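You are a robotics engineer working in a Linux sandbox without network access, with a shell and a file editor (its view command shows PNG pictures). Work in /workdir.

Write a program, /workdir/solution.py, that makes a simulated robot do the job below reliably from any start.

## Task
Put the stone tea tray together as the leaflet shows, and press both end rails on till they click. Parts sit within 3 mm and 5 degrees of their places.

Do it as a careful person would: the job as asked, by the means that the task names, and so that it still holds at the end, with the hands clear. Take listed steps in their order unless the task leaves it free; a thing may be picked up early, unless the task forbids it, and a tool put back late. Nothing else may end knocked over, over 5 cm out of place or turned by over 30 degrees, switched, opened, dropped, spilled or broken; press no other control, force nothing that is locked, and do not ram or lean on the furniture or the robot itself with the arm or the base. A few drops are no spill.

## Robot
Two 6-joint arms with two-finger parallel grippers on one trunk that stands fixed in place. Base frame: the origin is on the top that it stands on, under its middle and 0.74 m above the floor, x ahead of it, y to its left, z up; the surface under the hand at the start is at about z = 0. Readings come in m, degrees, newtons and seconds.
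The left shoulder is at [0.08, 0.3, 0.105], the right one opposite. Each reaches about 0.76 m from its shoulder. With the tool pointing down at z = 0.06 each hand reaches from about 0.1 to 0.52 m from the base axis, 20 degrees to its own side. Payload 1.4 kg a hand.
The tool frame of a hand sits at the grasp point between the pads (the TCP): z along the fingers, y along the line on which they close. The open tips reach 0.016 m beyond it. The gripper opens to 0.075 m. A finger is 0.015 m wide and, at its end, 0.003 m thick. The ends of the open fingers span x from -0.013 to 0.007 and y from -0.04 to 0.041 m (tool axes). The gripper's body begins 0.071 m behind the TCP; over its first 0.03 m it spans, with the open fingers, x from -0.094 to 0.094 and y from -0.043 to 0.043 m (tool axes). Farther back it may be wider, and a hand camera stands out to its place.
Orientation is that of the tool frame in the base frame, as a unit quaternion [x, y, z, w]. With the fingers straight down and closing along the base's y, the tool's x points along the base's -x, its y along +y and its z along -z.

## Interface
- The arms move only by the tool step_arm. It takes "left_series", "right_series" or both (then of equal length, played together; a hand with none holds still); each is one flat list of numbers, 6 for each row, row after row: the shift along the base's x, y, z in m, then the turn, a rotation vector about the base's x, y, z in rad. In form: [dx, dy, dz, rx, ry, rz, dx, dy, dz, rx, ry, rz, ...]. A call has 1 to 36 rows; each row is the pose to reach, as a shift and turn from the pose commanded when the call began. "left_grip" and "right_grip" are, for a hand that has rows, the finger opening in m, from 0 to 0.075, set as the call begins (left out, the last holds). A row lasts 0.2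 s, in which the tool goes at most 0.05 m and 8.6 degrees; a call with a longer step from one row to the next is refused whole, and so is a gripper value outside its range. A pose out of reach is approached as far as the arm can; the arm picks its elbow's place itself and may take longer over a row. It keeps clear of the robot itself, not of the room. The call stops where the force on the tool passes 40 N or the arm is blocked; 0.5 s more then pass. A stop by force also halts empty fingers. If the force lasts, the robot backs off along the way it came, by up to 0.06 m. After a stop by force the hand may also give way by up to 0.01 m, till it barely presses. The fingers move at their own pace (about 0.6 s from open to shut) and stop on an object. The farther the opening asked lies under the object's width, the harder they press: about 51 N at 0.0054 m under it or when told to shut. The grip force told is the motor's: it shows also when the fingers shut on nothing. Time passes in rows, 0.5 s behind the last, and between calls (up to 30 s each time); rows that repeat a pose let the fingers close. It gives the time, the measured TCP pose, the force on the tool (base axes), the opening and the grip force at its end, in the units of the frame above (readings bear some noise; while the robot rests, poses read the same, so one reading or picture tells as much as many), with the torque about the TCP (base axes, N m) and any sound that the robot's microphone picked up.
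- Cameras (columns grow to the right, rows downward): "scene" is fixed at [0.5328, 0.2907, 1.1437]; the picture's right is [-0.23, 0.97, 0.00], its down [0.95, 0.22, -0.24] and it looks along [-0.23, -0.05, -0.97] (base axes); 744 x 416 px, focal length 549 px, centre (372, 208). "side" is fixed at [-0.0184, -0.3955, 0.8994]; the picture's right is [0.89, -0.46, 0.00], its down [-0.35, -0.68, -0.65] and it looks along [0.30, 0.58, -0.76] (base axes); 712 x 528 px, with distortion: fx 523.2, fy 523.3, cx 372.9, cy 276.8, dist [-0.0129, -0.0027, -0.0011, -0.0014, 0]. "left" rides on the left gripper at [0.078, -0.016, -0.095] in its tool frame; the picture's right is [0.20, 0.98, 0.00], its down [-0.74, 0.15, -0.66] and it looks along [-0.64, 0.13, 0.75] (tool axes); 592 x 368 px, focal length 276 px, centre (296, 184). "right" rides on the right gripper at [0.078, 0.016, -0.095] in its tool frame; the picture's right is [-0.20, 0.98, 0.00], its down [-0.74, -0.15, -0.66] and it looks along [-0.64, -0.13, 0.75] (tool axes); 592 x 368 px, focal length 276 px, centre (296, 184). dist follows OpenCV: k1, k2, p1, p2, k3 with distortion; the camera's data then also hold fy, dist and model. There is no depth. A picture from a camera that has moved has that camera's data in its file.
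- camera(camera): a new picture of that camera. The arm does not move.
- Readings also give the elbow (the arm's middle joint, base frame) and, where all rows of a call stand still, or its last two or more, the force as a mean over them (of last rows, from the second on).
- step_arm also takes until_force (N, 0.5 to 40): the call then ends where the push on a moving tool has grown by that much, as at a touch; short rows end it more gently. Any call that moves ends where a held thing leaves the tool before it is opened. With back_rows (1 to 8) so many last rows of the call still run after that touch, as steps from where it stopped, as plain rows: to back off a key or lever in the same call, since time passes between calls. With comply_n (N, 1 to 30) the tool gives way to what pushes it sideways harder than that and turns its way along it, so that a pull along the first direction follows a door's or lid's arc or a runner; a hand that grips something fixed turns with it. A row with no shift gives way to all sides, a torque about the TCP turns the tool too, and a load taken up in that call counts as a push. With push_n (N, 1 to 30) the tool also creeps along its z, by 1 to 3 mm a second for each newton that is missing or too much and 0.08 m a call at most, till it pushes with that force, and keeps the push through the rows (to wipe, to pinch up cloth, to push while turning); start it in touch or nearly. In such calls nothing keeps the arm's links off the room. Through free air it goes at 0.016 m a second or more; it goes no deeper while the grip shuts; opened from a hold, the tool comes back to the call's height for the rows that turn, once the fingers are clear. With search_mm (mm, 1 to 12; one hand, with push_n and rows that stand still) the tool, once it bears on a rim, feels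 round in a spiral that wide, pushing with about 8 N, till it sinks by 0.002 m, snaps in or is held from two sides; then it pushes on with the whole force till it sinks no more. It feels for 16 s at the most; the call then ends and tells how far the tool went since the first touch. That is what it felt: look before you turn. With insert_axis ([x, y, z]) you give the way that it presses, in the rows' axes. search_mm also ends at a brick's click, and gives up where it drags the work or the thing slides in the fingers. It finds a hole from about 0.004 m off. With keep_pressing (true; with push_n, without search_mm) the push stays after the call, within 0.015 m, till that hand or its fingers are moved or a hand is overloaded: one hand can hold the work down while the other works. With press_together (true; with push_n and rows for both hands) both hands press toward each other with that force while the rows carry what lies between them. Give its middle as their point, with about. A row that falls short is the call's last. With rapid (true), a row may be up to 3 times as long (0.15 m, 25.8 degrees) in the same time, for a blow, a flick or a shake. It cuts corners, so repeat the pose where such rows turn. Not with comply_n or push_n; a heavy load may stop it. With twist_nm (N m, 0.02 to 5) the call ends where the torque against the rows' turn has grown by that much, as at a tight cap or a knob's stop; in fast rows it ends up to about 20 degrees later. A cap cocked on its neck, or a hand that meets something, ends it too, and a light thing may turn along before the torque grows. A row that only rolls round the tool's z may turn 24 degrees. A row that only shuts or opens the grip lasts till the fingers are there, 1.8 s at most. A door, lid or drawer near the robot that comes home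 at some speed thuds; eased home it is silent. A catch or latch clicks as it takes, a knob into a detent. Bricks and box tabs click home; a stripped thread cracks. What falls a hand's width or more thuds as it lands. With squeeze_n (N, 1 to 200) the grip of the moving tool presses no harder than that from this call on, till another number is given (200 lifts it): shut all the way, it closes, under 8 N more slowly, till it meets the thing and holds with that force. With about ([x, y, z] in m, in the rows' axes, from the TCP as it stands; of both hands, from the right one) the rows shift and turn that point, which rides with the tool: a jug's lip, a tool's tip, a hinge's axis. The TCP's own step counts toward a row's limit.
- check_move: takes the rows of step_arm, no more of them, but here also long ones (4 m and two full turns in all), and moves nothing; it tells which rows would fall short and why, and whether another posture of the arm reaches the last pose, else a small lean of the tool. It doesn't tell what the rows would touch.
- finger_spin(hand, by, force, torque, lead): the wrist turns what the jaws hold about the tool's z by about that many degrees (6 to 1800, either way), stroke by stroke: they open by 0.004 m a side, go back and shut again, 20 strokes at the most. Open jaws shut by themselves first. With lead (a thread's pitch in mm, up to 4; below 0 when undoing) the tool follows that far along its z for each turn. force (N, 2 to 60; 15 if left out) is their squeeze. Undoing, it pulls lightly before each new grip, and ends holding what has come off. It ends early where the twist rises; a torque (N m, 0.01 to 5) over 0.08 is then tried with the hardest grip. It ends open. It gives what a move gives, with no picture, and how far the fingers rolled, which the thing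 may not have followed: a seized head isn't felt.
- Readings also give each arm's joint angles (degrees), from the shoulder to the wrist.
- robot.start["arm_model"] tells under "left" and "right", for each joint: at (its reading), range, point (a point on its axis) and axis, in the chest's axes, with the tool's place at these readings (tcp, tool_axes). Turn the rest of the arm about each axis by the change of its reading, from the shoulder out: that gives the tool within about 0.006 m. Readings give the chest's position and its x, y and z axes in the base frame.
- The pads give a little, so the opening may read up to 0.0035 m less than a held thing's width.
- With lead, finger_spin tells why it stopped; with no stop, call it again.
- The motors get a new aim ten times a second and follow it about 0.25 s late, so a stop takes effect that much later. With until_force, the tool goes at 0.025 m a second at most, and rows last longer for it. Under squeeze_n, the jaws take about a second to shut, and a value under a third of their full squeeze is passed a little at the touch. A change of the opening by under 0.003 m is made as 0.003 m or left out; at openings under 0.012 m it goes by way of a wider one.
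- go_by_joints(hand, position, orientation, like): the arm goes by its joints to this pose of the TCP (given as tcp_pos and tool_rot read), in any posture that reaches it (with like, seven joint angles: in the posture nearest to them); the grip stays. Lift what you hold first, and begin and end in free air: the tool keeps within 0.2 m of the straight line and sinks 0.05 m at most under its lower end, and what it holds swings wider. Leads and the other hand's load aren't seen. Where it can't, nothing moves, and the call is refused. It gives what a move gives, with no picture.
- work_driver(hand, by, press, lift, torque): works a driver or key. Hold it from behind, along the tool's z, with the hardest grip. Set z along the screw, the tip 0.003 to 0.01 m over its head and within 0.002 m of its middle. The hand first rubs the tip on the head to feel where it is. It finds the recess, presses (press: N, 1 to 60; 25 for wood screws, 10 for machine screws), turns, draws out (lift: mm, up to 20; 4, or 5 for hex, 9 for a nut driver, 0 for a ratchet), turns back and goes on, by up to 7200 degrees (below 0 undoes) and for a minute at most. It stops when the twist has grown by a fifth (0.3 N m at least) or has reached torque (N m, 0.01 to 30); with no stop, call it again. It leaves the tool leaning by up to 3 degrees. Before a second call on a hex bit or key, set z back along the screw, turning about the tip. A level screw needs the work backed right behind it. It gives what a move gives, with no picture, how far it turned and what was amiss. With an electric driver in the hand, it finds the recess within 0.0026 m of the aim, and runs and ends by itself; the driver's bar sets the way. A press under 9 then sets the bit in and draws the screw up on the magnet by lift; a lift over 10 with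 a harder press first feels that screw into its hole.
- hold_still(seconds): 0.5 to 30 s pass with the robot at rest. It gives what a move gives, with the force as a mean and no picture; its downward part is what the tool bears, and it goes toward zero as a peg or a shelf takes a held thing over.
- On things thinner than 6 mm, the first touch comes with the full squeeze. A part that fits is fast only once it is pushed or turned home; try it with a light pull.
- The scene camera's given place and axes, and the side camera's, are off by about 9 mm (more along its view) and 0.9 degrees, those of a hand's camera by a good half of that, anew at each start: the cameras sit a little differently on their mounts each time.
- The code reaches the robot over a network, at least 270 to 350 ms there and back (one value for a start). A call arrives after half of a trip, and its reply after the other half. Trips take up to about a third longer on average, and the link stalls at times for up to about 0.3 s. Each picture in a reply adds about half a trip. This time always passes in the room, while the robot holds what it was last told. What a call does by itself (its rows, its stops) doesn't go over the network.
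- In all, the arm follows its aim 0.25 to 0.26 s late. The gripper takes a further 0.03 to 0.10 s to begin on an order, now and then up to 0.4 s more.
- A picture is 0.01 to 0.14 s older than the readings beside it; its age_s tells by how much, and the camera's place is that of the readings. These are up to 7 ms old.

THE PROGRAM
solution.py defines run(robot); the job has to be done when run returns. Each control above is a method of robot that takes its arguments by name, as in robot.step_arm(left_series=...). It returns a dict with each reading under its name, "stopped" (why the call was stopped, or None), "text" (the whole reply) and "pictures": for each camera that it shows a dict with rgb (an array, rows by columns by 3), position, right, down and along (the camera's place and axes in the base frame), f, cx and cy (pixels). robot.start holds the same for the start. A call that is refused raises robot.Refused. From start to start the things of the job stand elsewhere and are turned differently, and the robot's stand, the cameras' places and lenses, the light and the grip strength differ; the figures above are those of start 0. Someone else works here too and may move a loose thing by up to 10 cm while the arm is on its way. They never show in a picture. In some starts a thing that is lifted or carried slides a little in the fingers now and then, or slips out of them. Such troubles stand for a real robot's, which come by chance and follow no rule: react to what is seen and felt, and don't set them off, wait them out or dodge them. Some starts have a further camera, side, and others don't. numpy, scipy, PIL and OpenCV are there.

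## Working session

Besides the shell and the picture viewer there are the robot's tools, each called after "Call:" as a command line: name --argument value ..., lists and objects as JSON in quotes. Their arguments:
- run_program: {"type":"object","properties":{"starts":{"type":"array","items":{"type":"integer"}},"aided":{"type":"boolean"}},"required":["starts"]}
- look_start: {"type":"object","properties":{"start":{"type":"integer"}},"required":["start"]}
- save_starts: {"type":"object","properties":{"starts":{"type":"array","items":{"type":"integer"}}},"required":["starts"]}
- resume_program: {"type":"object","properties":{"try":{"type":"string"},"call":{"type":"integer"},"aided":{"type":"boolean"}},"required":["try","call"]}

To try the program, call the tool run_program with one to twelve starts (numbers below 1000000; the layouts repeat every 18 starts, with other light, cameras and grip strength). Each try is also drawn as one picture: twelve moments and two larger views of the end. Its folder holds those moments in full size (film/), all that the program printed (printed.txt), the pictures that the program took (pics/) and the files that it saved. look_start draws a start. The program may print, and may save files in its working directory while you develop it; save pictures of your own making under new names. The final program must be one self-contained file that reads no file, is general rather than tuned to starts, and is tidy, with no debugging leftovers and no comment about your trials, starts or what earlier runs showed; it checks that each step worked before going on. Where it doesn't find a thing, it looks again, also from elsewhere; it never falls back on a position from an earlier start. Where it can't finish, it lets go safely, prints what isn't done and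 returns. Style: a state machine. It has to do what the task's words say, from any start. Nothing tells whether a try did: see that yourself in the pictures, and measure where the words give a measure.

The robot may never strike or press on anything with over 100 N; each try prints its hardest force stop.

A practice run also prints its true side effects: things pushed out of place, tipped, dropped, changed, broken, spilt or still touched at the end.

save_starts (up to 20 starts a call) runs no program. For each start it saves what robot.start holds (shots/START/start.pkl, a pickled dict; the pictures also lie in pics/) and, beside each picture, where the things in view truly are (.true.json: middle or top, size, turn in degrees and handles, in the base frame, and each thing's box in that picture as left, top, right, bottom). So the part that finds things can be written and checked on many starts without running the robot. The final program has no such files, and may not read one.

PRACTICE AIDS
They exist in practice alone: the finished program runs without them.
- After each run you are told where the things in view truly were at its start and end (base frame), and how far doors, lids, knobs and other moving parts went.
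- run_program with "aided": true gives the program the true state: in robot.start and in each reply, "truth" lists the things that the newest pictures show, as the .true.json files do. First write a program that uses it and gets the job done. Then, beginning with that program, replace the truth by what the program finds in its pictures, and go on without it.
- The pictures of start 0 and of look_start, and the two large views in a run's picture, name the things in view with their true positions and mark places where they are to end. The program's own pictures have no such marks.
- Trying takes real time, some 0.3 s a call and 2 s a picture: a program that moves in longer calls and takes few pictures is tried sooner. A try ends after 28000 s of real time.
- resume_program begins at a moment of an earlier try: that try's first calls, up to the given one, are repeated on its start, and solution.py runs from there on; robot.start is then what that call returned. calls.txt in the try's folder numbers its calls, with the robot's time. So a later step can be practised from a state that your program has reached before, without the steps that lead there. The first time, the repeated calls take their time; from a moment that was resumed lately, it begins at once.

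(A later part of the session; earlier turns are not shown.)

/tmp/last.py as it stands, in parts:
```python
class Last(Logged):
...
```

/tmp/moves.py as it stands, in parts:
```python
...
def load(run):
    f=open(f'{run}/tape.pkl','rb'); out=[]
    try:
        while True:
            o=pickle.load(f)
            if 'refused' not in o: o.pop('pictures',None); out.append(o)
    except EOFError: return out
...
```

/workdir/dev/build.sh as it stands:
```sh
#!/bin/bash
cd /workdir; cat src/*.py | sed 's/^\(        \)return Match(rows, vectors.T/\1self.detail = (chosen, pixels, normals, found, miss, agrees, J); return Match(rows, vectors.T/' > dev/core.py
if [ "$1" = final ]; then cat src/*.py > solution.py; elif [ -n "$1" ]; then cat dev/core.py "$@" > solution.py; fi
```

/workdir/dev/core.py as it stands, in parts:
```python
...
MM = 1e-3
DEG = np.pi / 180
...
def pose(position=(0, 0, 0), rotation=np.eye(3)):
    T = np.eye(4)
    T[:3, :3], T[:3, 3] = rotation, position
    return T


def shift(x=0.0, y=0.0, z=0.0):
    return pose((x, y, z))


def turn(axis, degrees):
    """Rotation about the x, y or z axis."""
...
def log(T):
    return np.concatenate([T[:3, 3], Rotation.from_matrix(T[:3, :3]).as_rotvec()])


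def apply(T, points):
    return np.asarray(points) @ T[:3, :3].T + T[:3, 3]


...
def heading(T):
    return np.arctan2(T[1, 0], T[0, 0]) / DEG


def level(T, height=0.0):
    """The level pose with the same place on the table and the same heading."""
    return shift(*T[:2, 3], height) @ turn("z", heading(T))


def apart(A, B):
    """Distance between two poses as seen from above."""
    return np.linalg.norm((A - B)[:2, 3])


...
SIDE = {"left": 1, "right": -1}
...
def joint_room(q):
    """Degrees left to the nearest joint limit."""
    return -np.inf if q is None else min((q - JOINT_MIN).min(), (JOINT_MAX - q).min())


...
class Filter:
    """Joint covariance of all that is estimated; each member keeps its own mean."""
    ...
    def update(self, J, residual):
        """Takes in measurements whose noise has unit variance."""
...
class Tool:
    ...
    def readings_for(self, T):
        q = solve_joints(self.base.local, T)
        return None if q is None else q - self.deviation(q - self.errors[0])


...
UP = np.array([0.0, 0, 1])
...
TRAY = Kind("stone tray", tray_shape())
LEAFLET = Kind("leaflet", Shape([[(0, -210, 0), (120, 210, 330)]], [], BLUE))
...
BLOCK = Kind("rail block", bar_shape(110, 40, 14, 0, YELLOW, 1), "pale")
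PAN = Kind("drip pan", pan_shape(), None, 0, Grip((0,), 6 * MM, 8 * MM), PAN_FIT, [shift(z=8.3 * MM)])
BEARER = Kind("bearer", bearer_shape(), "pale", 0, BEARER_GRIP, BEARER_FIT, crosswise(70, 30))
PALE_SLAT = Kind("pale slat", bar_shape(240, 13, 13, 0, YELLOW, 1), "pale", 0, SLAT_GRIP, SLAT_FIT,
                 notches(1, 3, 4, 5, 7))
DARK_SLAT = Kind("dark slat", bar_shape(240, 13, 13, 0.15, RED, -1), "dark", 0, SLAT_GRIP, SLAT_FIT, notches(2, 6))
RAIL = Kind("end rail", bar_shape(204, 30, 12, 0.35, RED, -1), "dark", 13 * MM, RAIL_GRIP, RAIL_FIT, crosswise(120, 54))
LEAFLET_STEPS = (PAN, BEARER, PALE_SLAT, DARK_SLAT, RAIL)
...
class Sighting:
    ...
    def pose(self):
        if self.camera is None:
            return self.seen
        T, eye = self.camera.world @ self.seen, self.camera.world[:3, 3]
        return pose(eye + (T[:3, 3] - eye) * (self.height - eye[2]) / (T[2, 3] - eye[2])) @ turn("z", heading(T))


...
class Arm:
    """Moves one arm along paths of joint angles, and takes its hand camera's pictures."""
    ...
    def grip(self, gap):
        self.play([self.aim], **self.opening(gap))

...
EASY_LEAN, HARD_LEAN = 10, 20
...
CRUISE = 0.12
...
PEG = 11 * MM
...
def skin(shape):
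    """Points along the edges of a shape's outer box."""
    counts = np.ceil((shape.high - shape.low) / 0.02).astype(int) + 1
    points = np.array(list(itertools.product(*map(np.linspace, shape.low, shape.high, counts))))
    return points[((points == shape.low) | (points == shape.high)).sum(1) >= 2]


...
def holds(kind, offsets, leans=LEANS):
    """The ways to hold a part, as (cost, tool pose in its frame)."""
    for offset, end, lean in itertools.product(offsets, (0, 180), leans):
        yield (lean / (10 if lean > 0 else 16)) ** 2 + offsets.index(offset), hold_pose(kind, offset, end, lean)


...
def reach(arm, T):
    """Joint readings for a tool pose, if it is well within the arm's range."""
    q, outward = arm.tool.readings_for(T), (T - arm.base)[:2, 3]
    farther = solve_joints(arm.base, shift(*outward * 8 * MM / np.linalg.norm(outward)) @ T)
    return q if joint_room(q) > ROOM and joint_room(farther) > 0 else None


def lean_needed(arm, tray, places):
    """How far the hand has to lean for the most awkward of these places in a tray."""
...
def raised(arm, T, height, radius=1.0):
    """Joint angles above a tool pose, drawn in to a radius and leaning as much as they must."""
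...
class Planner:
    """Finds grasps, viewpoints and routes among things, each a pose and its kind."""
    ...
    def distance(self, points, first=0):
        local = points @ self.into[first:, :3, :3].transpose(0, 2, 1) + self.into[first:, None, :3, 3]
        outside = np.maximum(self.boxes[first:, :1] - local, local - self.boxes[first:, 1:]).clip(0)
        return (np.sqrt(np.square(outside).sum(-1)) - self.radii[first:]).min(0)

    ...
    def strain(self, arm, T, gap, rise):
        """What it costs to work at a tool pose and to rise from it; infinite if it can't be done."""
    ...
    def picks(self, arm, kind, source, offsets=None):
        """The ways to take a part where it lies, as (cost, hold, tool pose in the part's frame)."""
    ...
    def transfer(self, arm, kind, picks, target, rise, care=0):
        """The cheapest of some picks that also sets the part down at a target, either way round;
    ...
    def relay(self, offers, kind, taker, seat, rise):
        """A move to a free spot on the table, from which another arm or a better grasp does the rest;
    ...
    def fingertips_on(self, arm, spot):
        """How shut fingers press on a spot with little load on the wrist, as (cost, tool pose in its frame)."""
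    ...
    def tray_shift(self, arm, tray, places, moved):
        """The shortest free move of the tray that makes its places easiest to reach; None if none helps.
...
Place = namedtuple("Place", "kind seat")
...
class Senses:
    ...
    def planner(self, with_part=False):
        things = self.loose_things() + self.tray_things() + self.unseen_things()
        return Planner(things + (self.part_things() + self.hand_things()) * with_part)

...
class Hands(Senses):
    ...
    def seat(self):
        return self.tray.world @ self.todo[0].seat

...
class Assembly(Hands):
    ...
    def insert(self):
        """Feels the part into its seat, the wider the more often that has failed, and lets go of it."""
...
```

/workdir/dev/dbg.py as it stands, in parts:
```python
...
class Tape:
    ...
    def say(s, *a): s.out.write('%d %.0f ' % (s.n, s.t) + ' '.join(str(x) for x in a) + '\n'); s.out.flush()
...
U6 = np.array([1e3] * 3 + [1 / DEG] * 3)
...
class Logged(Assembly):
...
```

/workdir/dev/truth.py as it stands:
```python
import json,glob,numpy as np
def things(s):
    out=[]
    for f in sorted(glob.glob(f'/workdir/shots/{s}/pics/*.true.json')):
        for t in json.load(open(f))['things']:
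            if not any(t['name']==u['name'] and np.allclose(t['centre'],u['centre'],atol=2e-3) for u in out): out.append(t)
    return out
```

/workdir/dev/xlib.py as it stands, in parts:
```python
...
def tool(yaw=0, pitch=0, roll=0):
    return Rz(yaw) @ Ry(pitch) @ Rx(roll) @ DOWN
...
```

```bash
cd /workdir; dev/build.sh; cat > dev/t10.py <<'E'
import sys,pickle,time; sys.path.insert(0,'/workdir/dev')
from core import *
from truth import things
class R: pass
KN={k.name:k for k in (PAN,PALE_SLAT,DARK_SLAT,RAIL,BLOCK,TRAY)}; KN.update({'notched bearer':BEARER,'stone tea tray':TRAY})
def tpose(t):
    k=KN[t['name']]; return shift(*t['centre'][:2],k.rest)@turn('z',t['yaw']+(90 if k in(BEARER,RAIL) else 0))
def world(s):
    r=R(); r.start=pickle.load(open(f'shots/{s}/start.pkl','rb')); r.check_move=lambda **k:{'text':''}
    F=Filter(); arms=[Arm(r,F,h) for h in SIDE]; T=things(s)
    loose=[(tpose(t),KN[t['name']]) for t in T if t['name'] in KN]; tray=[p for p,k in loose if k is TRAY][0]
    loose=[(p,k) for p,k in loose if k is not TRAY]
    lf=([t for t in T if 'leaflet' in t['name']]+[dict(centre=[.67,-.2],yaw=-90)])[0]; L=shift(*lf['centre'][:2])@turn('z',lf['yaw']+90)
    if L[0,0]<0: L=L@turn('z',180)
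    L=L@shift(-.0965)@turn('y',36)
    return arms,tray,loose,(L,LEAFLET)
todo=[Place(kind, seat) for kind in LEAFLET_STEPS for seat in kind.seats]
if __name__=='__main__':
    arms,tray,loose,leaf=world(4); arm=min(arms,key=lambda a:apart(tray,a.base))
    print(arm.hand,arm.base[:3,3])
    for dx in (0,-.01,-.02,-.03,-.04,-.05):
        print('%5.0f'%(dx*1e3),[ (lean_needed(arm,shift(dx,dy)@tray,todo[-2:]),lean_needed(arm,shift(dx,dy)@tray,todo[:-2])) for dy in (-.04,-.02,0,.02,.04,.06,.08,.1)])
E
python3 dev/t10.py; sed -n 1,120p src/a_geom*
```

```text
left [0.06  0.3   0.105]
    0 [(90, 10), (90, 10), (90, 8), (30, 0), (30, 0), (30, 0), (30, 0), (30, 0)]
  -10 [(30, 10), (30, 8), (30, 8), (30, 0), (20, 0), (20, 0), (20, 0), (20, 0)]
  -20 [(30, 8), (20, 8), (20, 0), (20, 0), (20, 0), (20, 0), (10, 0), (10, 0)]
  -30 [(20, 8), (20, 8), (10, 0), (10, 0), (10, 0), (10, 0), (0, 0), (0, 0)]
  -40 [(10, 8), (10, 0), (10, 0), (0, 0), (0, 0), (0, 0), (0, 0), (0, 0)]
  -50 [(10, 0), (0, 0), (0, 0), (0, 0), (0, 0), (0, 0), (0, 0), (0, 0)]
"""Puts the stone tea tray together: drip pan, bearers, pale slats, dark slats, end rails.

Lengths are in metres and joint angles in degrees; poses are 4 x 4 matrices, and small
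changes of a pose are 6-vectors (shift, rotation vector). A Kalman filter holds the poses
of all things and cameras together with the errors of the arms, and every picture feeds it
through a match of model edges. The job itself is the state machine `Assembly`.
"""
import itertools
from collections import defaultdict, namedtuple
from dataclasses import dataclass

import cv2
import numpy as np
from scipy.ndimage import gaussian_filter1d
from scipy.spatial.transform import Rotation

MM = 1e-3
DEG = np.pi / 180
cv2.setNumThreads(1)


class Setback(Exception):
    """A step did not work; the message tells what was seen or felt."""


# ---------------------------------------------------------------- poses

def pose(position=(0, 0, 0), rotation=np.eye(3)):
    T = np.eye(4)
    T[:3, :3], T[:3, 3] = rotation, position
    return T


def shift(x=0.0, y=0.0, z=0.0):
    return pose((x, y, z))


def turn(axis, degrees):
    """Rotation about the x, y or z axis."""
    i, j = {"x": (1, 2), "y": (2, 0), "z": (0, 1)}[axis]
    T = np.eye(4)
    T[i, i] = T[j, j] = np.cos(degrees * DEG)
    T[j, i] = np.sin(degrees * DEG)
    T[i, j] = -T[j, i]
    return T


def inverse(T):
    return pose(-T[:3, :3].T @ T[:3, 3], T[:3, :3].T)


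def exp(step):
    return pose(step[:3], cv2.Rodrigues(np.array(step[3:], float))[0])


def log(T):
    return np.concatenate([T[:3, 3], Rotation.from_matrix(T[:3, :3]).as_rotvec()])


def apply(T, points):
    return np.asarray(points) @ T[:3, :3].T + T[:3, 3]


def adjoint(T):
    """Carries a small change of pose from the axes of T to the axes that T is given in."""
    x, y, z = T[:3, 3]
    A = np.zeros((6, 6))
    A[:3, :3] = A[3:, 3:] = T[:3, :3]
    A[:3, 3:] = np.array([[0, -z, y], [z, 0, -x], [-y, x, 0]]) @ T[:3, :3]
    return A


def heading(T):
    return np.arctan2(T[1, 0], T[0, 0]) / DEG


def level(T, height=0.0):
    """The level pose with the same place on the table and the same heading."""
    return shift(*T[:2, 3], height) @ turn("z", heading(T))


def apart(A, B):
    """Distance between two poses as seen from above."""
    return np.linalg.norm((A - B)[:2, 3])


def spread(x=0.0, y=0.0, z=0.0, roll=0.0, pitch=0.0, yaw=0.0):
    """Standard deviations of a pose, from millimetres and degrees."""
    return np.array([x * MM, y * MM, z * MM, roll * DEG, pitch * DEG, yaw * DEG])


def covariance(sigma):
    """From standard deviations, or from a matrix whose columns are independent deviations."""
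    return np.diag(np.square(sigma)) if np.ndim(sigma) == 1 else sigma @ sigma.T


# ---------------------------------------------------------------- arm kinematics

SIDE = {"left": 1, "right": -1}
DOWN = np.diag([-1.0, 1.0, -1.0, 1.0])
TCP_FROM_WRIST = np.array([0.044, 0, 0.1663])
UPPER_ARM, FOREARM, ELBOW_OFFSET, WRIST_LINK = 0.264, 0.245, 0.06, 0.074
JOINT_MIN = np.array([-148.0, -88, 2, -88, -88, -118])
JOINT_MAX = np.array([148.0, 118, 175, 88, 88, 118])
JOINT_AXES = (2, 1, 1, 1, 0, 2)
JOINT_STIFFNESS = np.array([80.0, 80, 80, 10, 10, 10])
FINGERTIP = 16 * MM


def arm_base(hand):
    return shift(0.06, 0.3 * SIDE[hand], 0.105)


def links(base, q):
    """The frames of the six joints and, last, that of the tool."""
    steps = (turn("z", q[0]),
             shift(x=0.02) @ turn("y", q[1]),
             shift(z=UPPER_ARM) @ turn("y", q[2] - 90),
             shift(FOREARM, 0, ELBOW_OFFSET) @ turn("y", q[3] - 90),
             shift(z=-WRIST_LINK) @ turn("x", q[4]),
```

```bash
cd /workdir; cat > dev/t11.py <<'E'
from t10 import *
import multiprocessing as mp
def one(s):
    arms,tray,loose,leaf=world(s); arm=min(arms,key=lambda a:apart(tray,a.base))
    t0=time.time(); now=lean_needed(arm,tray,todo); dt=time.time()-t0
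    P=Planner(loose+[leaf]); t0=time.time(); mv=P.tray_shift(arm,tray,todo,np.zeros(3)) if now>EASY_LEAN else None
    return '%2d %s tray(%.3f %.3f %4.0f) lean %d (%.2fs) move %s -> %s  %.1fs'%(s,arm.hand[0],*tray[:2,3],heading(tray),now,dt,None if mv is None else (mv[:2]*1e3).round(),None if mv is None else [lean_needed(arm,pose(mv*k)@tray,todo) for k in (.5,.75,1)],time.time()-t0)
if __name__=='__main__':
    with mp.Pool(4) as p:
        for l in p.map(one,range(18)): print(l)
E
nproc; python3 dev/t11.py
```

```text
2
 0 l tray(0.372 0.240  -85) lean 0 (0.01s) move None -> None  0.0s
 1 l tray(0.433 0.239  -92) lean 0 (0.01s) move None -> None  0.0s
 2 l tray(0.389 0.217  -97) lean 0 (0.02s) move None -> None  0.0s
 3 l tray(0.432 0.174  -94) lean 0 (0.01s) move None -> None  0.0s
 4 l tray(0.408 0.098   -8) lean 90 (0.01s) move [-21.  25.] -> [30, 20, 20]  0.1s
 5 l tray(0.387 0.176  -90) lean 0 (0.01s) move None -> None  0.0s
 6 r tray(0.409 -0.203    5) lean 20 (0.02s) move [-21.  -6.] -> [20, 10, 10]  0.2s
 7 l tray(0.367 0.240  -97) lean 0 (0.00s) move None -> None  0.0s
 8 l tray(0.405 0.174  -83) lean 0 (0.01s) move None -> None  0.0s
 9 l tray(0.341 0.223 -108) lean 0 (0.00s) move None -> None  0.0s
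10 l tray(0.414 0.157   86) lean 0 (0.01s) move None -> None  0.0s
11 l tray(0.414 0.160  -91) lean 0 (0.01s) move None -> None  0.0s
12 l tray(0.432 0.169  -84) lean 0 (0.01s) move None -> None  0.0s
13 l tray(0.411 0.151  -88) lean 0 (0.01s) move None -> None  0.0s
14 l tray(0.363 0.148  177) lean 0 (0.02s) move None -> None  0.0s
15 l tray(0.366 0.164  -92) lean 0 (0.01s) move None -> None  0.0s
16 l tray(0.398 0.242  -92) lean 0 (0.01s) move None -> None  0.0s
17 l tray(0.365 0.226   68) lean 0 (0.00s) move None -> None  0.0s
```

```bash
cd /workdir; cp -r src /tmp/src_047; cat > dev/t12.py <<'E'
from t10 import *
import multiprocessing as mp, collections
SL=np.array([(1,0,0),(-1,0,0),(0,1,0),(0,-1,0)])*7*MM
def new(self, arm, tray, places, moved, gap=9*MM):
    def awkwardness(step):
        return np.mean([max(EASY_LEAN, lean_needed(arm, pose(step + slip) @ tray, places)) for slip in SL])
    inward = (arm.base - tray)[:3, 3] * (1, 1, 0) * np.sign(apart(arm.base, tray) - 0.3)
    best, move = awkwardness(0), None
    for length, angle in itertools.product((0.014, 0.022, 0.032, 0.042), (0, 20, -20, 40, -40)):
        step = apply(turn("z", angle), inward) * length / np.linalg.norm(inward)
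        room = self.distance(apply(pose(step + 0.013 * UP) @ tray, skin(TRAY.shape)), 1).min()
        if room > gap and (np.linalg.norm(moved + step) < 0.046 or best > HARD_LEAN):
            lean = awkwardness(step)
            lean += -length * np.cos(angle * DEG) if lean == 90 else 100 * length
            if lean < best:
                best, move = lean, step
    return move
def one(a):
    s,which,seed=a; rng=np.random.default_rng(seed)
    arms,tray,loose,leaf=world(s); arm=min(arms,key=lambda a:apart(tray,a.base)); t0=tray; moved=np.zeros(3); n=0
    for pulls in range(4):
        est=shift(*rng.normal(0,2.5e-3,2))@tray
        if lean_needed(arm,est,todo)<=(HARD_LEAN if pulls else EASY_LEAN): break
        P=Planner([(shift(*rng.normal(0,4e-3,2))@T,k) for T,k in loose]+[leaf])
        mv=P.tray_shift(arm,est,todo,moved) if which=='old' else new(P,arm,est,todo,moved,*([5*MM] if which=='new5' else []))
        if mv is None: break
        mv=mv+np.array([rng.normal(5e-3,3e-3),rng.normal(0,2e-3),0]); moved=moved+mv; tray=pose(mv)@tray; n+=1
    return lean_needed(arm,tray,todo),n,apart(tray,t0),Planner(loose).distance(apply(pose(0.013*UP)@tray,skin(TRAY.shape)),1).min()
if __name__=='__main__':
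    with mp.Pool(2) as p:
      for s in (4,6):
        for w in ('old','new','new5'):
            r=np.array(p.map(one,[(s,w,k) for k in range(40)]))
            print(s,w,sorted(collections.Counter(r[:,0]).items()),'pulls',r[:,1].mean(),'moved',np.percentile(r[:,2]*1e3,[50,90,100]).round(),'room',np.percentile(r[:,3]*1e3,[0,10,50]).round())
E
time python3 dev/t12.py
```

```text
4 old [(np.float64(20.0), 25), (np.float64(30.0), 15)] pulls 1.125 moved [26. 32. 40.] room [ 0.  9. 13.]
4 new [(np.float64(20.0), 31), (np.float64(30.0), 9)] pulls 1.475 moved [23. 30. 34.] room [ 5. 11. 14.]
4 new5 [(np.float64(10.0), 2), (np.float64(20.0), 34), (np.float64(30.0), 4)] pulls 1.4 moved [26. 30. 41.] room [ 1.  4. 11.]
6 old [(np.float64(0.0), 3), (np.float64(10.0), 32), (np.float64(20.0), 5)] pulls 1.0 moved [18. 23. 31.] room [25. 26. 29.]
6 new [(np.float64(0.0), 9), (np.float64(10.0), 27), (np.float64(20.0), 4)] pulls 1.0 moved [19. 30. 35.] room [25. 26. 29.]
6 new5 [(np.float64(0.0), 9), (np.float64(10.0), 27), (np.float64(20.0), 4)] pulls 1.0 moved [19. 30. 35.] room [25. 26. 29.]
real	0m48.224s
user	1m33.763s
sys	0m0.165s
```

```bash
cd /workdir; sed -n '55,100p;150,185p' runs/047_start202/calls.txt | cut -c1-200
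```

```text
55 189.9 s camera
56 192.8 s step_arm
57 193.2 s camera
58 194.7 s step_arm
59 196.0 s step_arm
60 197.6 s step_arm
61 199.0 s step_arm
62 200.8 s step_arm
63 202.5 s step_arm
64 204.2 s step_arm
65 205.6 s step_arm
66 207.1 s step_arm
67 208.4 s step_arm
68 209.7 s step_arm
69 212.2 s step_arm
70 213.5 s step_arm
71 216.2 s step_arm
72 224.3 s step_arm
73 226.8 s step_arm
74 227.2 s camera
75 237.6 s step_arm
76 237.9 s camera
77 245.6 s step_arm
78 246.0 s camera
79 247.5 s step_arm
80 250.2 s step_arm
81 250.6 s camera
82 252.0 s step_arm
83 254.7 s step_arm
84 259.2 s step_arm
85 259.6 s camera
86 260.2 s camera
87 262.6 s step_arm
88 263.0 s camera
89 265.1 s step_arm
90 265.5 s camera
91 267.6 s step_arm
92 268.0 s camera
93 270.8 s step_arm
94 274.5 s step_arm
95 274.9 s camera
96 277.4 s step_arm
97 279.5 s step_arm
98 279.9 s camera
99 282.4 s step_arm
100 284.5 s step_arm
150 402.2 s step_arm
151 404.2 s step_arm
152 404.6 s camera
153 413.2 s step_arm
154 413.6 s camera
155 418.0 s step_arm
156 418.4 s camera
157 423.6 s step_arm
158 424.1 s camera
159 435.9 s step_arm
160 436.2 s camera
161 438.6 s step_arm
162 439.0 s camera
163 442.0 s step_arm
164 442.4 s camera
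165 443.9 s step_arm
166 446.6 s step_arm
167 453.9 s step_arm
168 454.3 s camera
169 456.9 s step_arm
170 457.3 s camera
171 463.4 s step_arm
172 467.5 s step_arm
173 469.4 s step_arm
174 474.3 s step_arm
175 477.0 s step_arm
176 478.1 s step_arm
177 479.4 s step_arm
178 482.2 s step_arm
179 486.4 s step_arm
180 486.8 s camera
181 495.3 s step_arm
182 496.6 s step_arm
183 497.0 s camera
184 501.4 s step_arm
185 501.7 s camera
```

```bash
cd /workdir; ls runs/047_start202/pics | grep png | head -90 | tr '\n' ' '; sed -n '100,150p' runs/047_start202/calls.txt | tr '\n' ';'
```

```text
000_left.png 000_right.png 000_scene.png 000_side.png 009_scene.png 013_left.png 016_left.png 020_left.png 024_left.png 027_left.png 030_left.png 032_left.png 039_right.png 042_right.png 044_right.png 047_right.png 049_right.png 052_right.png 055_right.png 057_right.png 063_left.png 065_left.png 068_left.png 071_left.png 073_left.png 075_left.png 095_scene.png 097_left.png 1001_left.png 1004_left.png 1006_left.png 100_left.png 1014_left.png 1020_scene.png 1023_left.png 1025_left.png 1027_left.png 1029_left.png 1032_left.png 1038_scene.png 103_left.png 1041_left.png 1043_left.png 1045_left.png 1047_left.png 1052_right.png 1059_scene.png 1063_right.png 1065_right.png 1067_right.png 1072_left.png 1080_right.png 1087_scene.png 108_left.png 1090_right.png 1092_right.png 1094_right.png 1096_right.png 109_scene.png 1109_right.png 1115_scene.png 1118_right.png 111_left.png 1120_right.png 1122_right.png 1124_right.png 113_left.png 115_left.png 1189_scene.png 1192_right.png 119_left.png 122_left.png 1258_scene.png 125_left.png 1262_right.png 131_left.png 133_left.png 136_left.png 138_left.png 142_left.png 147_left.png 151_scene.png 153_left.png 155_left.png 158_left.png 160_left.png 162_left.png 182_scene.png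 184_left.png 186_left.png 100 284.5 s step_arm;101 284.8 s camera;102 286.1 s step_arm;103 287.7 s step_arm;104 290.6 s step_arm;105 294.6 s step_arm;106 295.0 s camera;107 299.2 s step_arm;108 299.6 s camera;109 301.1 s step_arm;110 303.7 s step_arm;111 304.1 s camera;112 305.6 s step_arm;113 306.0 s camera;114 308.6 s step_arm;115 310.6 s step_arm;116 311.0 s camera;117 312.3 s step_arm;118 313.6 s step_arm;119 316.5 s step_arm;120 320.5 s step_arm;121 320.9 s camera;122 329.2 s step_arm;123 331.3 s step_arm;124 331.7 s camera;125 340.1 s step_arm;126 340.5 s camera;127 345.9 s step_arm;128 346.3 s camera;129 351.3 s step_arm;130 351.7 s camera;131 365.3 s step_arm;132 365.7 s camera;133 368.6 s step_arm;134 369.1 s camera;135 370.6 s step_arm;136 372.1 s step_arm;137 373.6 s step_arm;138 375.3 s step_arm;139 377.0 s step_arm;140 378.7 s step_arm;141 380.4 s step_arm;142 381.9 s step_arm;143 383.4 s step_arm;144 384.8 s step_arm;145 386.1 s step_arm;146 387.4 s step_arm;147 389.9 s step_arm;148 391.1 s step_arm;149 394.0 s step_arm;150 402.2 s step_arm;
```

```bash
cd /workdir; cat > dev/t12.py <<'E'
from t10 import *
import multiprocessing as mp, collections
SL=np.array([(1,0,0),(-1,0,0),(0,1,0),(0,-1,0)])*7*MM
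def new(self, arm, tray, places, moved, gap=9*MM, per=100, angles=(0, 20, -20, 40, -40)):
    def awkwardness(step):
        return np.mean([max(EASY_LEAN, lean_needed(arm, pose(step + slip) @ tray, places)) for slip in SL])
    inward = (arm.base - tray)[:3, 3] * (1, 1, 0) * np.sign(apart(arm.base, tray) - 0.3)
    best, move = awkwardness(0), None
    for length, angle in itertools.product((0.014, 0.022, 0.032, 0.042), angles):
        step = apply(turn("z", angle), inward) * length / np.linalg.norm(inward)
        room = self.distance(apply(pose(step + 0.013 * UP) @ tray, skin(TRAY.shape)), 1).min()
        if room > gap and (np.linalg.norm(moved + step) < 0.046 or best > HARD_LEAN):
            lean = awkwardness(step)
            lean += -length * np.cos(angle * DEG) if lean == 90 else per * length
            if lean < best:
                best, move = lean, step
    return move
V={'new':{},'new4':dict(gap=4*MM),'new4b':dict(gap=4*MM,per=200),'new2':dict(gap=2*MM)}
def one(a):
    s,which,seed=a; rng=np.random.default_rng(seed)
    arms,tray,loose,leaf=world(s); arm=min(arms,key=lambda a:apart(tray,a.base)); t0=tray; moved=np.zeros(3); n=0; bias=rng.normal(0,3e-3,2)
    for stage in range(5):
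      if stage==1: loose=[(T,k) for T,k in loose if k is not PAN]
      while n<4:
        est=shift(*rng.normal(0,2.5e-3,2))@tray
        if lean_needed(arm,est,todo)<=(HARD_LEAN if n else EASY_LEAN): break
        P=Planner([(shift(*bias+rng.normal(0,2e-3,2))@T,k) for T,k in loose]+[leaf])
        mv=P.tray_shift(arm,est,todo,moved) if which=='old' else new(P,arm,est,todo,moved,**V[which])
        if mv is None: break
        mv=mv+np.array([rng.normal(6e-3,3e-3),rng.normal(0,2e-3),0]); moved=moved+mv; tray=pose(mv)@tray; n+=1
    return lean_needed(arm,tray,todo),n,apart(tray,t0),Planner(loose).distance(apply(pose(0.013*UP)@tray,skin(TRAY.shape)),1).min()
if __name__=='__main__':
    with mp.Pool(2) as p:
      for s in (4,):
        for w in ('old',*V):
            r=np.array(p.map(one,[(s,w,k) for k in range(60)]))
            print(s,w,sorted(collections.Counter(r[:,0].astype(int).tolist()).items()),'pulls',r[:,1].mean(),'moved',np.percentile(r[:,2]*1e3,[50,90,100]).round(),'room',np.percentile(r[:,3]*1e3,[0,10,50]).round())
E
time python3 dev/t12.py
```

```text
4 old [(20, 51), (30, 9)] pulls 1.85 moved [ 37.  67. 103.] room [ 4.  9. 13.]
4 new [(20, 52), (30, 8)] pulls 2.1666666666666665 moved [30. 48. 57.] room [ 4.  8. 12.]
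4 new4 [(20, 60)] pulls 1.5166666666666666 moved [29. 38. 52.] room [2. 4. 9.]
4 new4b [(10, 1), (20, 59)] pulls 1.4333333333333333 moved [28. 37. 47.] room [0. 4. 9.]
4 new2 [(10, 2), (20, 57), (30, 1)] pulls 1.3666666666666667 moved [28. 36. 41.] room [0. 4. 8.]
real	1m26.467s
user	2m40.889s
sys	0m0.196s
```

```bash
cd /workdir; cat > dev/t13.py <<'E'
from t10 import *
arms,tray0,loose,leaf=world(4); arm=arms[0]
blocks=[(T,k) for T,k in loose if k is BLOCK]; rail=[T for T,k in loose if k is RAIL][1]
for x,y in ((.402,.176),(.405,.176),(.408,.176),(.398,.176),(.396,.11),(.392,.11),(.388,.11),(.384,.11)):
    tray=shift(x,y)@turn('z',-8)
    seated=[(tray@p.seat,p.kind) for p in todo[:-2]]+[(tray@todo[-1].seat,RAIL)]
    P=Planner(blocks+[leaf,(tray,TRAY)]+seated); seat=tray@todo[-2].seat
    ways=[(c,h,h) for c,h in holds(RAIL,RAIL.grip.offsets)]
    best=P.transfer(arm,RAIL,ways,seat,RAIL.fit.entry+.01)
    offers={a:P.picks(a,RAIL,level(rail,PEG)) for a in arms}
    direct=P.transfer(arm,RAIL,offers[arm],seat,RAIL.fit.entry+.01,1)
    rel=P.relay(offers,RAIL,arm,seat,RAIL.fit.entry+.01)
    print(x,y,seat[:2,3].round(3),lean_needed(arm,tray,todo[-2:]),'best',best.cost,'picks',[len(v) for v in offers.values()],'direct',direct.cost,'relay',rel.cost, 'press',P.fingertips_on(arm,seat@shift(z=.012))[0])
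E
time python3 dev/t13.py
```

```text
0.402 0.176 [0.521 0.159] 20 best 3.5176279180962964 picks [38, 18] direct 7.532479418363476 relay 3.535853485383066 press 1.9948327460198294
0.405 0.176 [0.524 0.159] 30 best 4.282213737668219 picks [38, 18] direct 13.144763911984997 relay 4.297626500993801 press 1.9955900091948586
0.408 0.176 [0.527 0.159] 30 best 4.418859591457137 picks [38, 18] direct 13.281409765773915 relay 4.434272354782714 press 2.095134798528438
0.398 0.176 [0.517 0.159] 20 best 2.4481693445705814 picks [38, 18] direct 6.4566208152908615 relay 2.465182825676088 press 1.957516252823366
0.396 0.11 [0.515 0.093] 30 best 4.0054419422309575 picks [38, 18] direct 12.867992116547736 relay 4.020854705556531 press 4.548932291128195
0.392 0.11 [0.511 0.093] 20 best 2.4508658094068343 picks [38, 18] direct 6.459317280127114 relay 2.467879290512341 press 4.54384228200146
0.388 0.11 [0.507 0.093] 20 best 2.2639765765532127 picks [38, 18] direct 6.272428047273492 relay 2.280990057658719 press 4.5386550632689415
0.384 0.11 [0.503 0.093] 20 best 2.0969673013123096 picks [38, 18] direct 6.105418772032589 relay 2.1139807824178325 press 4.533367730787948
real	1m8.717s
user	1m8.659s
sys	0m0.036s
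```

```bash
cd /workdir; cat /tmp/last.py; cat dev/dbg.py; awk 'NR>=780 && NR<=830' runs/047_start202/calls.txt | tr '\n' ';'; ls runs/047_start202/pics | grep scene.png | sort -n | tr '\n' ' '
```

```text
class Last(Logged):
    def __init__(s, robot):
        super().__init__(robot); s.seated, s.todo = s.todo[:-1], s.todo[-1:]; s.lost = shift(0.35, 0.2, 0.1)
def run(robot):
    tape = Tape(robot)
    try: Last(tape).run()
    except Exception: tape.say(traceback.format_exc()); raise
Logged.STOP = staticmethod(lambda s, name: s.setbacks > 6)


# ======== development logging
import pickle, time, os, traceback
np.set_printoptions(precision=2, suppress=True, linewidth=220)
class Tape:
    def __init__(s, robot, save=True):
        s.r, s.start, s.Refused, s.n, s.t, s.truth = robot, robot.start, robot.Refused, 0, 0, None
        s.f = open('tape.pkl', 'wb') if save else None; s.put(robot.start); s.out = open('log.txt', 'w') if save else sys.stdout
    def put(s, o):
        if s.f:
            o = dict(o)
            if 'pictures' in o: o['pictures'] = {c: dict(p, rgb=cv2.imencode('.png', p['rgb'])[1]) for c, p in o['pictures'].items()}
            pickle.dump(o, s.f); s.f.flush()
    def say(s, *a): s.out.write('%d %.0f ' % (s.n, s.t) + ' '.join(str(x) for x in a) + '\n'); s.out.flush()
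    def __getattr__(s, name):
        def call(**k):
            try: o = getattr(s.r, name)(**k)
            except s.Refused as e:
                s.put({'refused': str(e), 'call': (name, k)}); s.say('REFUSED', name, str(e)[:300]); raise
            s.n += 1; s.t = o.get('time', s.t); s.put(dict(o, call=(name, k))); s.truth = o.get('truth') or s.truth
            odd = [l for l in o['text'].split('\n') if l and not any(l.startswith(p) for p in ('time', 'left_', 'right_', 'chest', 'left joints', 'right joints', 'truth'))]
            if name not in ("camera", "check_move") and (odd or o['stopped']): s.say('   !', name, o['stopped'], ' | '.join(odd)[:400])
            return o
        return call
import sys
U6 = np.array([1e3] * 3 + [1 / DEG] * 3)
def true_pose(t):
    return shift(t['centre'][0], t['centre'][1], t['foot_top_z'][1]) @ turn('z', t['yaw'] + (90 if t['name'] in ('notched bearer', 'end rail') else 0))
class Logged(Assembly):
    STOP = None
    def vs_truth(s, frame, kind):
        ts = [t for t in s.robot.truth or [] if t['name'].split()[-1] == kind.name.split()[-1] and 'leaf' not in t['name'] and kind.name[:4] in t['name']]
        c = [true_pose(t) @ shift(z=-kind.shape.high[2]) for t in ts]
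        if not c: return ''
        T = min(c, key=lambda T: np.linalg.norm(T[:3, 3] - frame.world[:3, 3])); e = log(inverse(frame.world) @ T @ (turn('z', 180) if T[:3, 0] @ frame.world[:3, 0] < 0 else np.eye(4)))
        t = min(ts, key=lambda t: np.linalg.norm(t['centre'] - frame.world[:3, 3]))
        return 'true-est %s' % (e * U6)[[0, 1, 2, 5]].round(1) + (' TILT %d' % t['tilt'] if t['tilt'] else '')
    def measure(s, view, frame, shape, doubts, *a, **k):
        before = inverse(view.camera.world) @ frame.world; global LAST; LAST = []
        m = super().measure(view, frame, shape, doubts, *a, **k); kind = TRAY if frame is s.tray else s.kind
        d = log(inverse(before) @ inverse(view.camera.world) @ frame.world) * U6
        s.robot.say('   ', kind.name, 'OK' if m else 'FAIL', ' '.join('q%.2f/%s/%d' % (r.quality, '-' if r.ends is None else '%.1f' % r.ends, r.count) if r else 'none' for _, r in LAST), d.round(1), s.vs_truth(frame, kind))
        s.shown(view, LAST); return m
    def shown(s, view, ms): pass
    def survey(s):
        try: super().survey()
        finally: s.robot.say('   survey', 'leaflet' if s.leaflet else 'NO LEAFLET', *['%s(%d,%d,%d|%d)' % (t.kind.name[:4], *(t.pose[:2, 3] * 1e3), heading(t.pose), t.score * 100) for t in s.loose])
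    def say_plan(s):
        p = s.plan
        s.robot.say('   plan', s.kind.name, p.arm.hand, 'cost %.1f' % p.cost, 'relay' * s.relayed, 'lean %.0f' % (np.arccos(min(1, -p.hold[2, 2])) / DEG), 'off %.0f' % abs(p.hold[0, 3] * 1e3), 'roll %.0f' % (np.linalg.norm(log(inverse(p.hold) @ p.pick)[3:]) / DEG), 'at', (s.part.world[:3, 3] * 1e3).round())
    def study(s, *a, **k):
        Study.owner = s; return super().study(*a, **k)
    def off_target(s, h):
        m = super().off_target(h)
        if sys._getframe(1).f_code.co_name in ('centre', 'inspect'): s.robot.say('   off', (m.mean(0) * 1e3).round(1), 'ends z', (m[:, 2] * 1e3).round(1))
        return m
    def retry(s, state, reason):
        s.robot.say('SETBACK', reason); return super().retry(state, reason)
    def feel_in(s, a, b, c):
        r = super().feel_in(a, b, c); s.robot.say('      stroke', b.goal, 'h %.1f' % (Assembly.height_left(s) * 1e3), '' if r else 'STUCK'); return r
    def height_left(s):
        h = super().height_left(); a = s.plan.arm; s.robot.say('   height %.1f' % (h * 1e3), 'force', a.reply[a.hand + '_force']); return h
def _state(name):
    def f(s):
        s.robot.say(name.upper())
        if name == 'approach': s.say_plan()
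        if s.STOP and s.STOP(s, name): return None
        return getattr(Assembly, name)(s)
    f.__name__ = name; return f
for _n in 'take_stock calibrate choose search trace_lost examine plan_move put_off plan_righting carry draw_tray nudge approach grasp hand_over put_down set_aside align insert centre press inspect recover finish give_up'.split():
    if hasattr(Assembly, _n): setattr(Logged, _n, _state(_n))
_rec = Study.recognise
def _recognise(S, T, radius):
    s, kind = Study.owner, S.kind; t0 = time.process_time(); r = _rec(S, T, radius)
    s.robot.say('   recognise', *(('none', 0) if r[1] is None else ([k for k, _ in POSTURES[kind]].index(r[1]), '%.2f' % r[0], (log(r[2]) * U6).round(), '%.0fs' % (time.process_time() - t0), s.vs_truth(Fixed(r[2]), r[1]))))
    if s.robot.f:
        ts = [t for t in s.robot.truth or [] if t['name'].split()[-1] == kind.name.split()[-1] and kind.name[:4] in t['name']]
        vs = [dict(img=v.rgb, hidden=np.packbits(v.hidden), explained=np.packbits(v.explained), f=v.focal, c=v.centre, cam=v.camera.world, grey=v.grey) for v in S.views]
        pickle.dump(dict(views=vs, kind=kind.name, T=T, width=radius, truth=ts, tray=s.tray.world, true_tray=[t for t in s.robot.truth or [] if t['name'] == 'stone tea tray'], seated=[(p.kind.name, p.seat) for p in s.seated], loose=[(t.kind.name, t.pose) for t in s.loose if t.camera is None], leaflet=s.leaflet and s.leaflet.pose), open('study_%d.pkl' % s.robot.n, 'wb'))
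    return r
Study.recognise = _recognise
_vi = View.__init__
def _view(v, p, c): _vi(v, p, c); v.rgb = cv2.imencode('.png', p['rgb'])[1]
View.__init__ = _view
LAST = []
_run = Matcher.run
def _logged_run(m): r = _run(m); LAST.append((m, r)); del LAST[:-20]; return r
Matcher.run = _logged_run
_glide = Arm.glide
def _logged_glide(a, goal, *x, **k):
    q0, T = a.tool.q, a.tool.at(goal); T0 = a.tool.world
    try: _glide(a, goal, *x, **k)
    finally: a.robot.say('      glide', ((T[:3, 3] - T0[:3, 3]) * 1e3).round(1), 'miss', ((a.tool.world[:3, 3] - T[:3, 3]) * 1e3).round(1), 'dq', (goal - q0).round(1), 'err', a.tool.q - goal)
Arm.glide = _logged_glide
_insist = Arm.insist
def _logged_insist(a, goal):
    follow = a.follow
    def f(path, **k):
        follow(path, **k); a.robot.say('      insist left', ((a.tool.at(goal) - a.tool.world)[:3, 3] * 1e3).round(1), 'lead', (a.aim - a.tool.q).round(1), 'q', a.tool.q.round(), a.reply[a.hand + '_force'], a.gap)
    a.follow = f
    try: _insist(a, goal)
    finally: del a.follow
Arm.insist = _logged_insist
_press = Arm.press
def _logged_press(a, forces):
    play, T = a.play, a.tool.world
    def f(path, **k):
        r = play(path, **k); a.robot.say('      press moved', ((a.tool.world - T)[:3, 3] * 1e3).round(1), 'lead', (a.aim - a.tool.q).round(1), 'q', a.tool.q.round(), a.reply[a.hand + '_force'], 'lean %.0f' % (np.arccos(min(1, -T[2, 2])) / DEG)); return r
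    a.play = f
    try: _press(a, forces)
    finally: del a.play
Arm.press = _logged_press
def run(robot):
    tape = Tape(robot)
    try: Logged(tape).run()
    except Exception: tape.say(traceback.format_exc()); raise
def _falls_short(s, views):
    def counted():
        for v in views: s.robot.say('   end view'); yield v
    r = Assembly.falls_short(s, counted()); s.robot.say('   falls_short', r); return r
Logged.falls_short = _falls_short
780 1635.8 s check_move;781 1636.2 s check_move;782 1636.5 s check_move;783 1636.9 s check_move;784 1637.3 s check_move;785 1637.7 s check_move;786 1638.1 s check_move;787 1638.4 s check_move;788 1638.8 s check_move;789 1639.2 s check_move;790 1639.6 s check_move;791 1639.9 s check_move;792 1640.3 s check_move;793 1640.7 s check_move;794 1641.0 s check_move;795 1641.4 s check_move;796 1641.8 s check_move;797 1642.3 s check_move;798 1642.7 s check_move;799 1643.1 s check_move;800 1643.5 s check_move;801 1643.9 s check_move;802 1644.2 s check_move;803 1644.6 s check_move;804 1645.0 s check_move;805 1645.4 s check_move;806 1645.7 s check_move;807 1646.1 s check_move;808 1646.5 s check_move;809 1646.9 s check_move;810 1647.2 s check_move;811 1647.6 s check_move;812 1648.0 s check_move;813 1648.3 s check_move;814 1648.7 s check_move;815 1649.1 s check_move;816 1649.5 s check_move;817 1649.9 s check_move;818 1650.2 s check_move;819 1650.6 s check_move;820 1651.0 s check_move;821 1651.4 s check_move;822 1651.8 s check_move;823 1652.2 s check_move;824 1652.6 s check_move;825 1652.9 s check_move;826 1653.3 s check_move;827 1653.7 s check_move;828 1654.2 s check_move;829 1654.5 s check_move;830 1654.9 s check_move;000_scene.png 009_scene.png 095_scene.png 109_scene.png 151_scene.png 182_scene.png 795_scene.png 910_scene.png 965_scene.png 996_scene.png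 1020_scene.png 1038_scene.png 1059_scene.png 1087_scene.png 1115_scene.png 1189_scene.png 1258_scene.png 
```

```bash
cd /workdir; awk 'NR>=690 && NR<=780' runs/047_start202/calls.txt | tr '\n' ';'; echo; cat runs/047_start202/pics/795_scene.json | head -c 600; echo; grep -v check_move runs/047_start202/calls.txt | awk '$1>780 && $1<1000' | tr '\n' ';'
```

```text
690 1523.1 s check_move;691 1523.5 s check_move;692 1523.8 s check_move;693 1524.2 s check_move;694 1524.6 s check_move;695 1525.0 s check_move;696 1525.4 s check_move;697 1525.7 s check_move;698 1526.1 s check_move;699 1526.5 s check_move;700 1526.9 s check_move;701 1527.3 s check_move;702 1527.7 s check_move;703 1528.0 s check_move;704 1528.4 s check_move;705 1528.8 s check_move;706 1529.2 s check_move;707 1529.5 s check_move;708 1529.9 s check_move;709 1530.3 s check_move;710 1530.6 s check_move;711 1531.0 s check_move;712 1531.4 s check_move;713 1531.7 s check_move;714 1532.1 s check_move;715 1532.5 s check_move;716 1532.8 s check_move;717 1533.2 s check_move;718 1533.6 s check_move;719 1534.0 s check_move;720 1534.4 s check_move;721 1534.8 s check_move;722 1535.1 s check_move;723 1535.5 s check_move;724 1535.9 s check_move;725 1536.3 s check_move;726 1536.7 s check_move;727 1537.0 s check_move;728 1537.4 s check_move;729 1537.8 s check_move;730 1538.2 s check_move;731 1538.5 s check_move;732 1538.9 s check_move;733 1539.3 s check_move;734 1545.4 s step_arm;735 1545.8 s camera;736 1548.8 s step_arm;737 1554.9 s step_arm;738 1558.0 s step_arm;739 1566.1 s step_arm;740 1571.4 s step_arm;741 1571.8 s camera;742 1580.8 s step_arm;743 1583.8 s step_arm;744 1584.2 s camera;745 1587.7 s step_arm;746 1588.8 s go_by_joints;747 1589.2 s camera;748 1590.9 s step_arm;749 1591.6 s camera;750 1606.0 s step_arm;751 1607.1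 s go_by_joints;752 1607.5 s camera;753 1610.9 s step_arm;754 1611.3 s camera;755 1618.7 s step_arm;756 1619.1 s camera;757 1627.2 s check_move;758 1627.6 s check_move;759 1627.9 s check_move;760 1628.3 s check_move;761 1628.7 s check_move;762 1629.1 s check_move;763 1629.5 s check_move;764 1629.8 s check_move;765 1630.2 s check_move;766 1630.6 s check_move;767 1631.0 s check_move;768 1631.3 s check_move;769 1631.7 s check_move;770 1632.1 s check_move;771 1632.5 s check_move;772 1632.8 s check_move;773 1633.2 s check_move;774 1633.5 s check_move;775 1633.9 s check_move;776 1634.3 s check_move;777 1634.7 s check_move;778 1635.0 s check_move;779 1635.4 s check_move;780 1635.8 s check_move;
{"position": [0.4685, 0.1919, 1.1809], "right": [-0.18, 0.9837, 0.0], "down": [0.9734, 0.1781, -0.1442], "along": [-0.1418, -0.0259, -0.9896], "f": 571.5, "cx": 372.0, "cy": 208.0, "age_s": 0.036}
847 1667.2 s step_arm;848 1667.6 s camera;849 1670.7 s step_arm;850 1676.8 s step_arm;851 1679.8 s step_arm;852 1687.9 s step_arm;853 1693.2 s step_arm;854 1693.6 s camera;855 1702.6 s step_arm;856 1705.9 s step_arm;857 1706.2 s camera;858 1712.3 s step_arm;859 1712.7 s camera;860 1719.8 s step_arm;861 1720.1 s camera;862 1728.7 s step_arm;863 1729.1 s camera;901 1749.9 s step_arm;902 1750.2 s camera;903 1753.3 s step_arm;904 1759.4 s step_arm;905 1762.5 s step_arm;906 1770.6 s step_arm;907 1773.5 s step_arm;908 1778.6 s step_arm;909 1779.0 s camera;910 1784.2 s step_arm;911 1792.3 s step_arm;912 1797.0 s step_arm;913 1797.3 s camera;914 1801.2 s step_arm;915 1801.6 s camera;916 1805.6 s step_arm;917 1806.0 s camera;918 1816.0 s step_arm;919 1816.3 s camera;933 1825.8 s step_arm;934 1826.2 s camera;935 1829.2 s step_arm;936 1835.3 s step_arm;937 1838.4 s step_arm;938 1846.5 s step_arm;939 1851.4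 s step_arm;940 1851.8 s camera;941 1860.8 s step_arm;942 1864.5 s step_arm;943 1864.8 s camera;944 1868.7 s step_arm;945 1869.1 s camera;946 1877.6 s step_arm;947 1879.1 s step_arm;948 1879.5 s camera;949 1886.7 s step_arm;950 1887.0 s camera;957 1892.6 s step_arm;958 1893.0 s camera;959 1896.1 s step_arm;960 1902.2 s step_arm;961 1905.3 s step_arm;962 1913.4 s step_arm;963 1918.3 s step_arm;964 1918.7 s camera;965 1927.7 s step_arm;966 1932.8 s step_arm;967 1933.2 s camera;968 1937.6 s step_arm;969 1938.0 s camera;970 1943.1 s step_arm;971 1943.5 s camera;972 1950.2 s step_arm;973 1950.5 s camera;975 1956.5 s step_arm;976 1956.9 s camera;977 1960.0 s step_arm;978 1966.1 s step_arm;979 1969.2 s step_arm;980 1977.3 s step_arm;981 1982.2 s step_arm;982 1982.5 s camera;983 1991.5 s step_arm;984 1996.6 s step_arm;985 1997.0 s camera;986 2001.0 s step_arm;987 2001.4 s camera;988 2006.5 s step_arm;989 2006.9 s camera;990 2018.4 s step_arm;991 2018.8 s camera;992 2027.5 s step_arm;993 2032.2 s step_arm;994 2040.3 s step_arm;995 2046.4 s step_arm;996 2046.8 s camera;997 2049.9 s step_arm;998 2056.0 s step_arm;999 2059.1 s step_arm;
```

```bash
cd /workdir; cat > /tmp/why.py <<'E'

def _why(s):
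    k, P, arm = s.kind, s.planner(), s.fitter
    s.robot.say('WHY tray', (s.tray.world[:3,3]*1e3).round(), heading(s.tray.world), 'seat', (s.seat[:3,3]*1e3).round(), 'lean', lean_needed(arm, s.tray.world, s.todo), 'errors', arm.tool.errors[0], 'base', (arm.tool.base.local[:3,3]*1e3).round(1), (log(arm.tool.base.local)*U6)[3:].round(1))
    s.robot.say('  things', [(kk.name, (T[:3,3]*1e3).round()) for T, kk in P.things])
    for c, h in holds(k, k.grip.offsets):
        for t in (s.seat, s.seat @ turn('z', 180)):
            T = t @ h; q = arm.tool.readings_for(T)
            if q is not None and joint_room(q) > -3:
                s.robot.say('   ', (T[:3,3]*1e3).round(), 'lean %.0f' % (np.arccos(-h[2,2])/DEG), q.round(1), 'room %.1f' % joint_room(q), reach(arm, T) is not None, reach(arm, shift(z=s.headroom) @ T) is not None, raised(arm, T, CRUISE) is not None, P.strain(arm, T, k.grip.width, s.headroom))
    s.robot.say('  picks', [len(P.picks(a, k, s.part.world)) for a in s.arms])
_pm = Last.plan_move
def _plan_move(s): _why(s); return _pm(s)
_plan_move.__name__ = 'plan_move'; Last.plan_move = _plan_move
Logged.STOP = staticmethod(lambda s, name: s.setbacks > 3 or name == 'nudge')
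E
dev/build.sh dev/dbg.py /tmp/last.py /tmp/why.py
```

```text
(no output)
```

Call:
resume_program --try "047_start202" --call 741

```text
start 202: the program ran to its end; ended at 1796 s after 60 calls; force stops 0; side effects: none; picture: runs/049_start202/film.png
truly, at the start (base frame, m): stone tea tray middle [0.408, 0.098, 0.027], turned -8.0 degrees; drip pan middle [0.386, 0.345, 0.01], turned 4.0 degrees; notched bearer middle [0.392, 0.468, 0.01], turned -86.0 degrees; notched bearer middle [0.328, 0.538, 0.01], turned 109.0 degrees; pale slat middle [0.397, -0.147, 0.007], turned -4.0 degrees; dark slat middle [0.366, -0.244, 0.007], turned -5.0 degrees; pale slat middle [0.399, -0.061, 0.007], turned -4.0 degrees; pale slat middle [0.397, -0.448, 0.007], turned 152.0 degrees; pale slat middle [0.392, -0.195, 0.007], turned 1.0 degrees; dark slat middle [0.443, -0.296, 0.007], turned -1.0 degrees; pale slat middle [0.451, -0.354, 0.007], turned 2.0 degrees; end rail middle [0.22, 0.189, 0.015], turned 2.0 degrees; end rail middle [0.145, 0.123, 0.012], turned 172.0 degrees; rail block middle [0.22, 0.189, 0.007], turned -88.0 degrees; rail block middle [0.215, -0.055, 0.007], turned -90.0 degrees; tea tray leaflet middle [0.684, 0.065, 0.133], turned -91.0 degrees
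truly, at the end (base frame, m): stone tea tray middle [0.402, 0.176, 0.027], turned -8.0 degrees; drip pan middle [0.402, 0.176, 0.018], turned -8.0 degrees; notched bearer middle [0.332, 0.186, 0.04], turned 172.0 degrees; notched bearer middle [0.471, 0.166, 0.04], turned -8.0 degrees; pale slat middle [0.399, 0.151, 0.048], turned 172.0 degrees; dark slat middle [0.395, 0.127, 0.048], turned 172.0 degrees; pale slat middle [0.392, 0.101, 0.048], turned -8.0 degrees; pale slat middle [0.411, 0.25, 0.048], turned -8.0 degrees; pale slat middle [0.401, 0.176, 0.048], turned 172.0 degrees; dark slat middle [0.409, 0.225, 0.048], turned 172.0 degrees; pale slat middle [0.404, 0.2, 0.048], turned 172.0 degrees; end rail middle [0.283, 0.193, 0.055], turned -8.0 degrees; end rail middle [0.141, 0.1, 0.012], turned 172.0 degrees; rail block middle [0.221, 0.189, 0.007], turned -88.0 degrees; tea tray leaflet middle [0.684, 0.065, 0.133], turned -91.0 degrees; rail block middle [0.215, -0.055, 0.007], turned -90.0 degrees
Setback: the left hand's camera doesn't find the tray.
Setback: the left hand's camera doesn't find the tray.
Setback: the left hand's camera doesn't find the tray.
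Setback: the left hand's camera doesn't find the tray.
```

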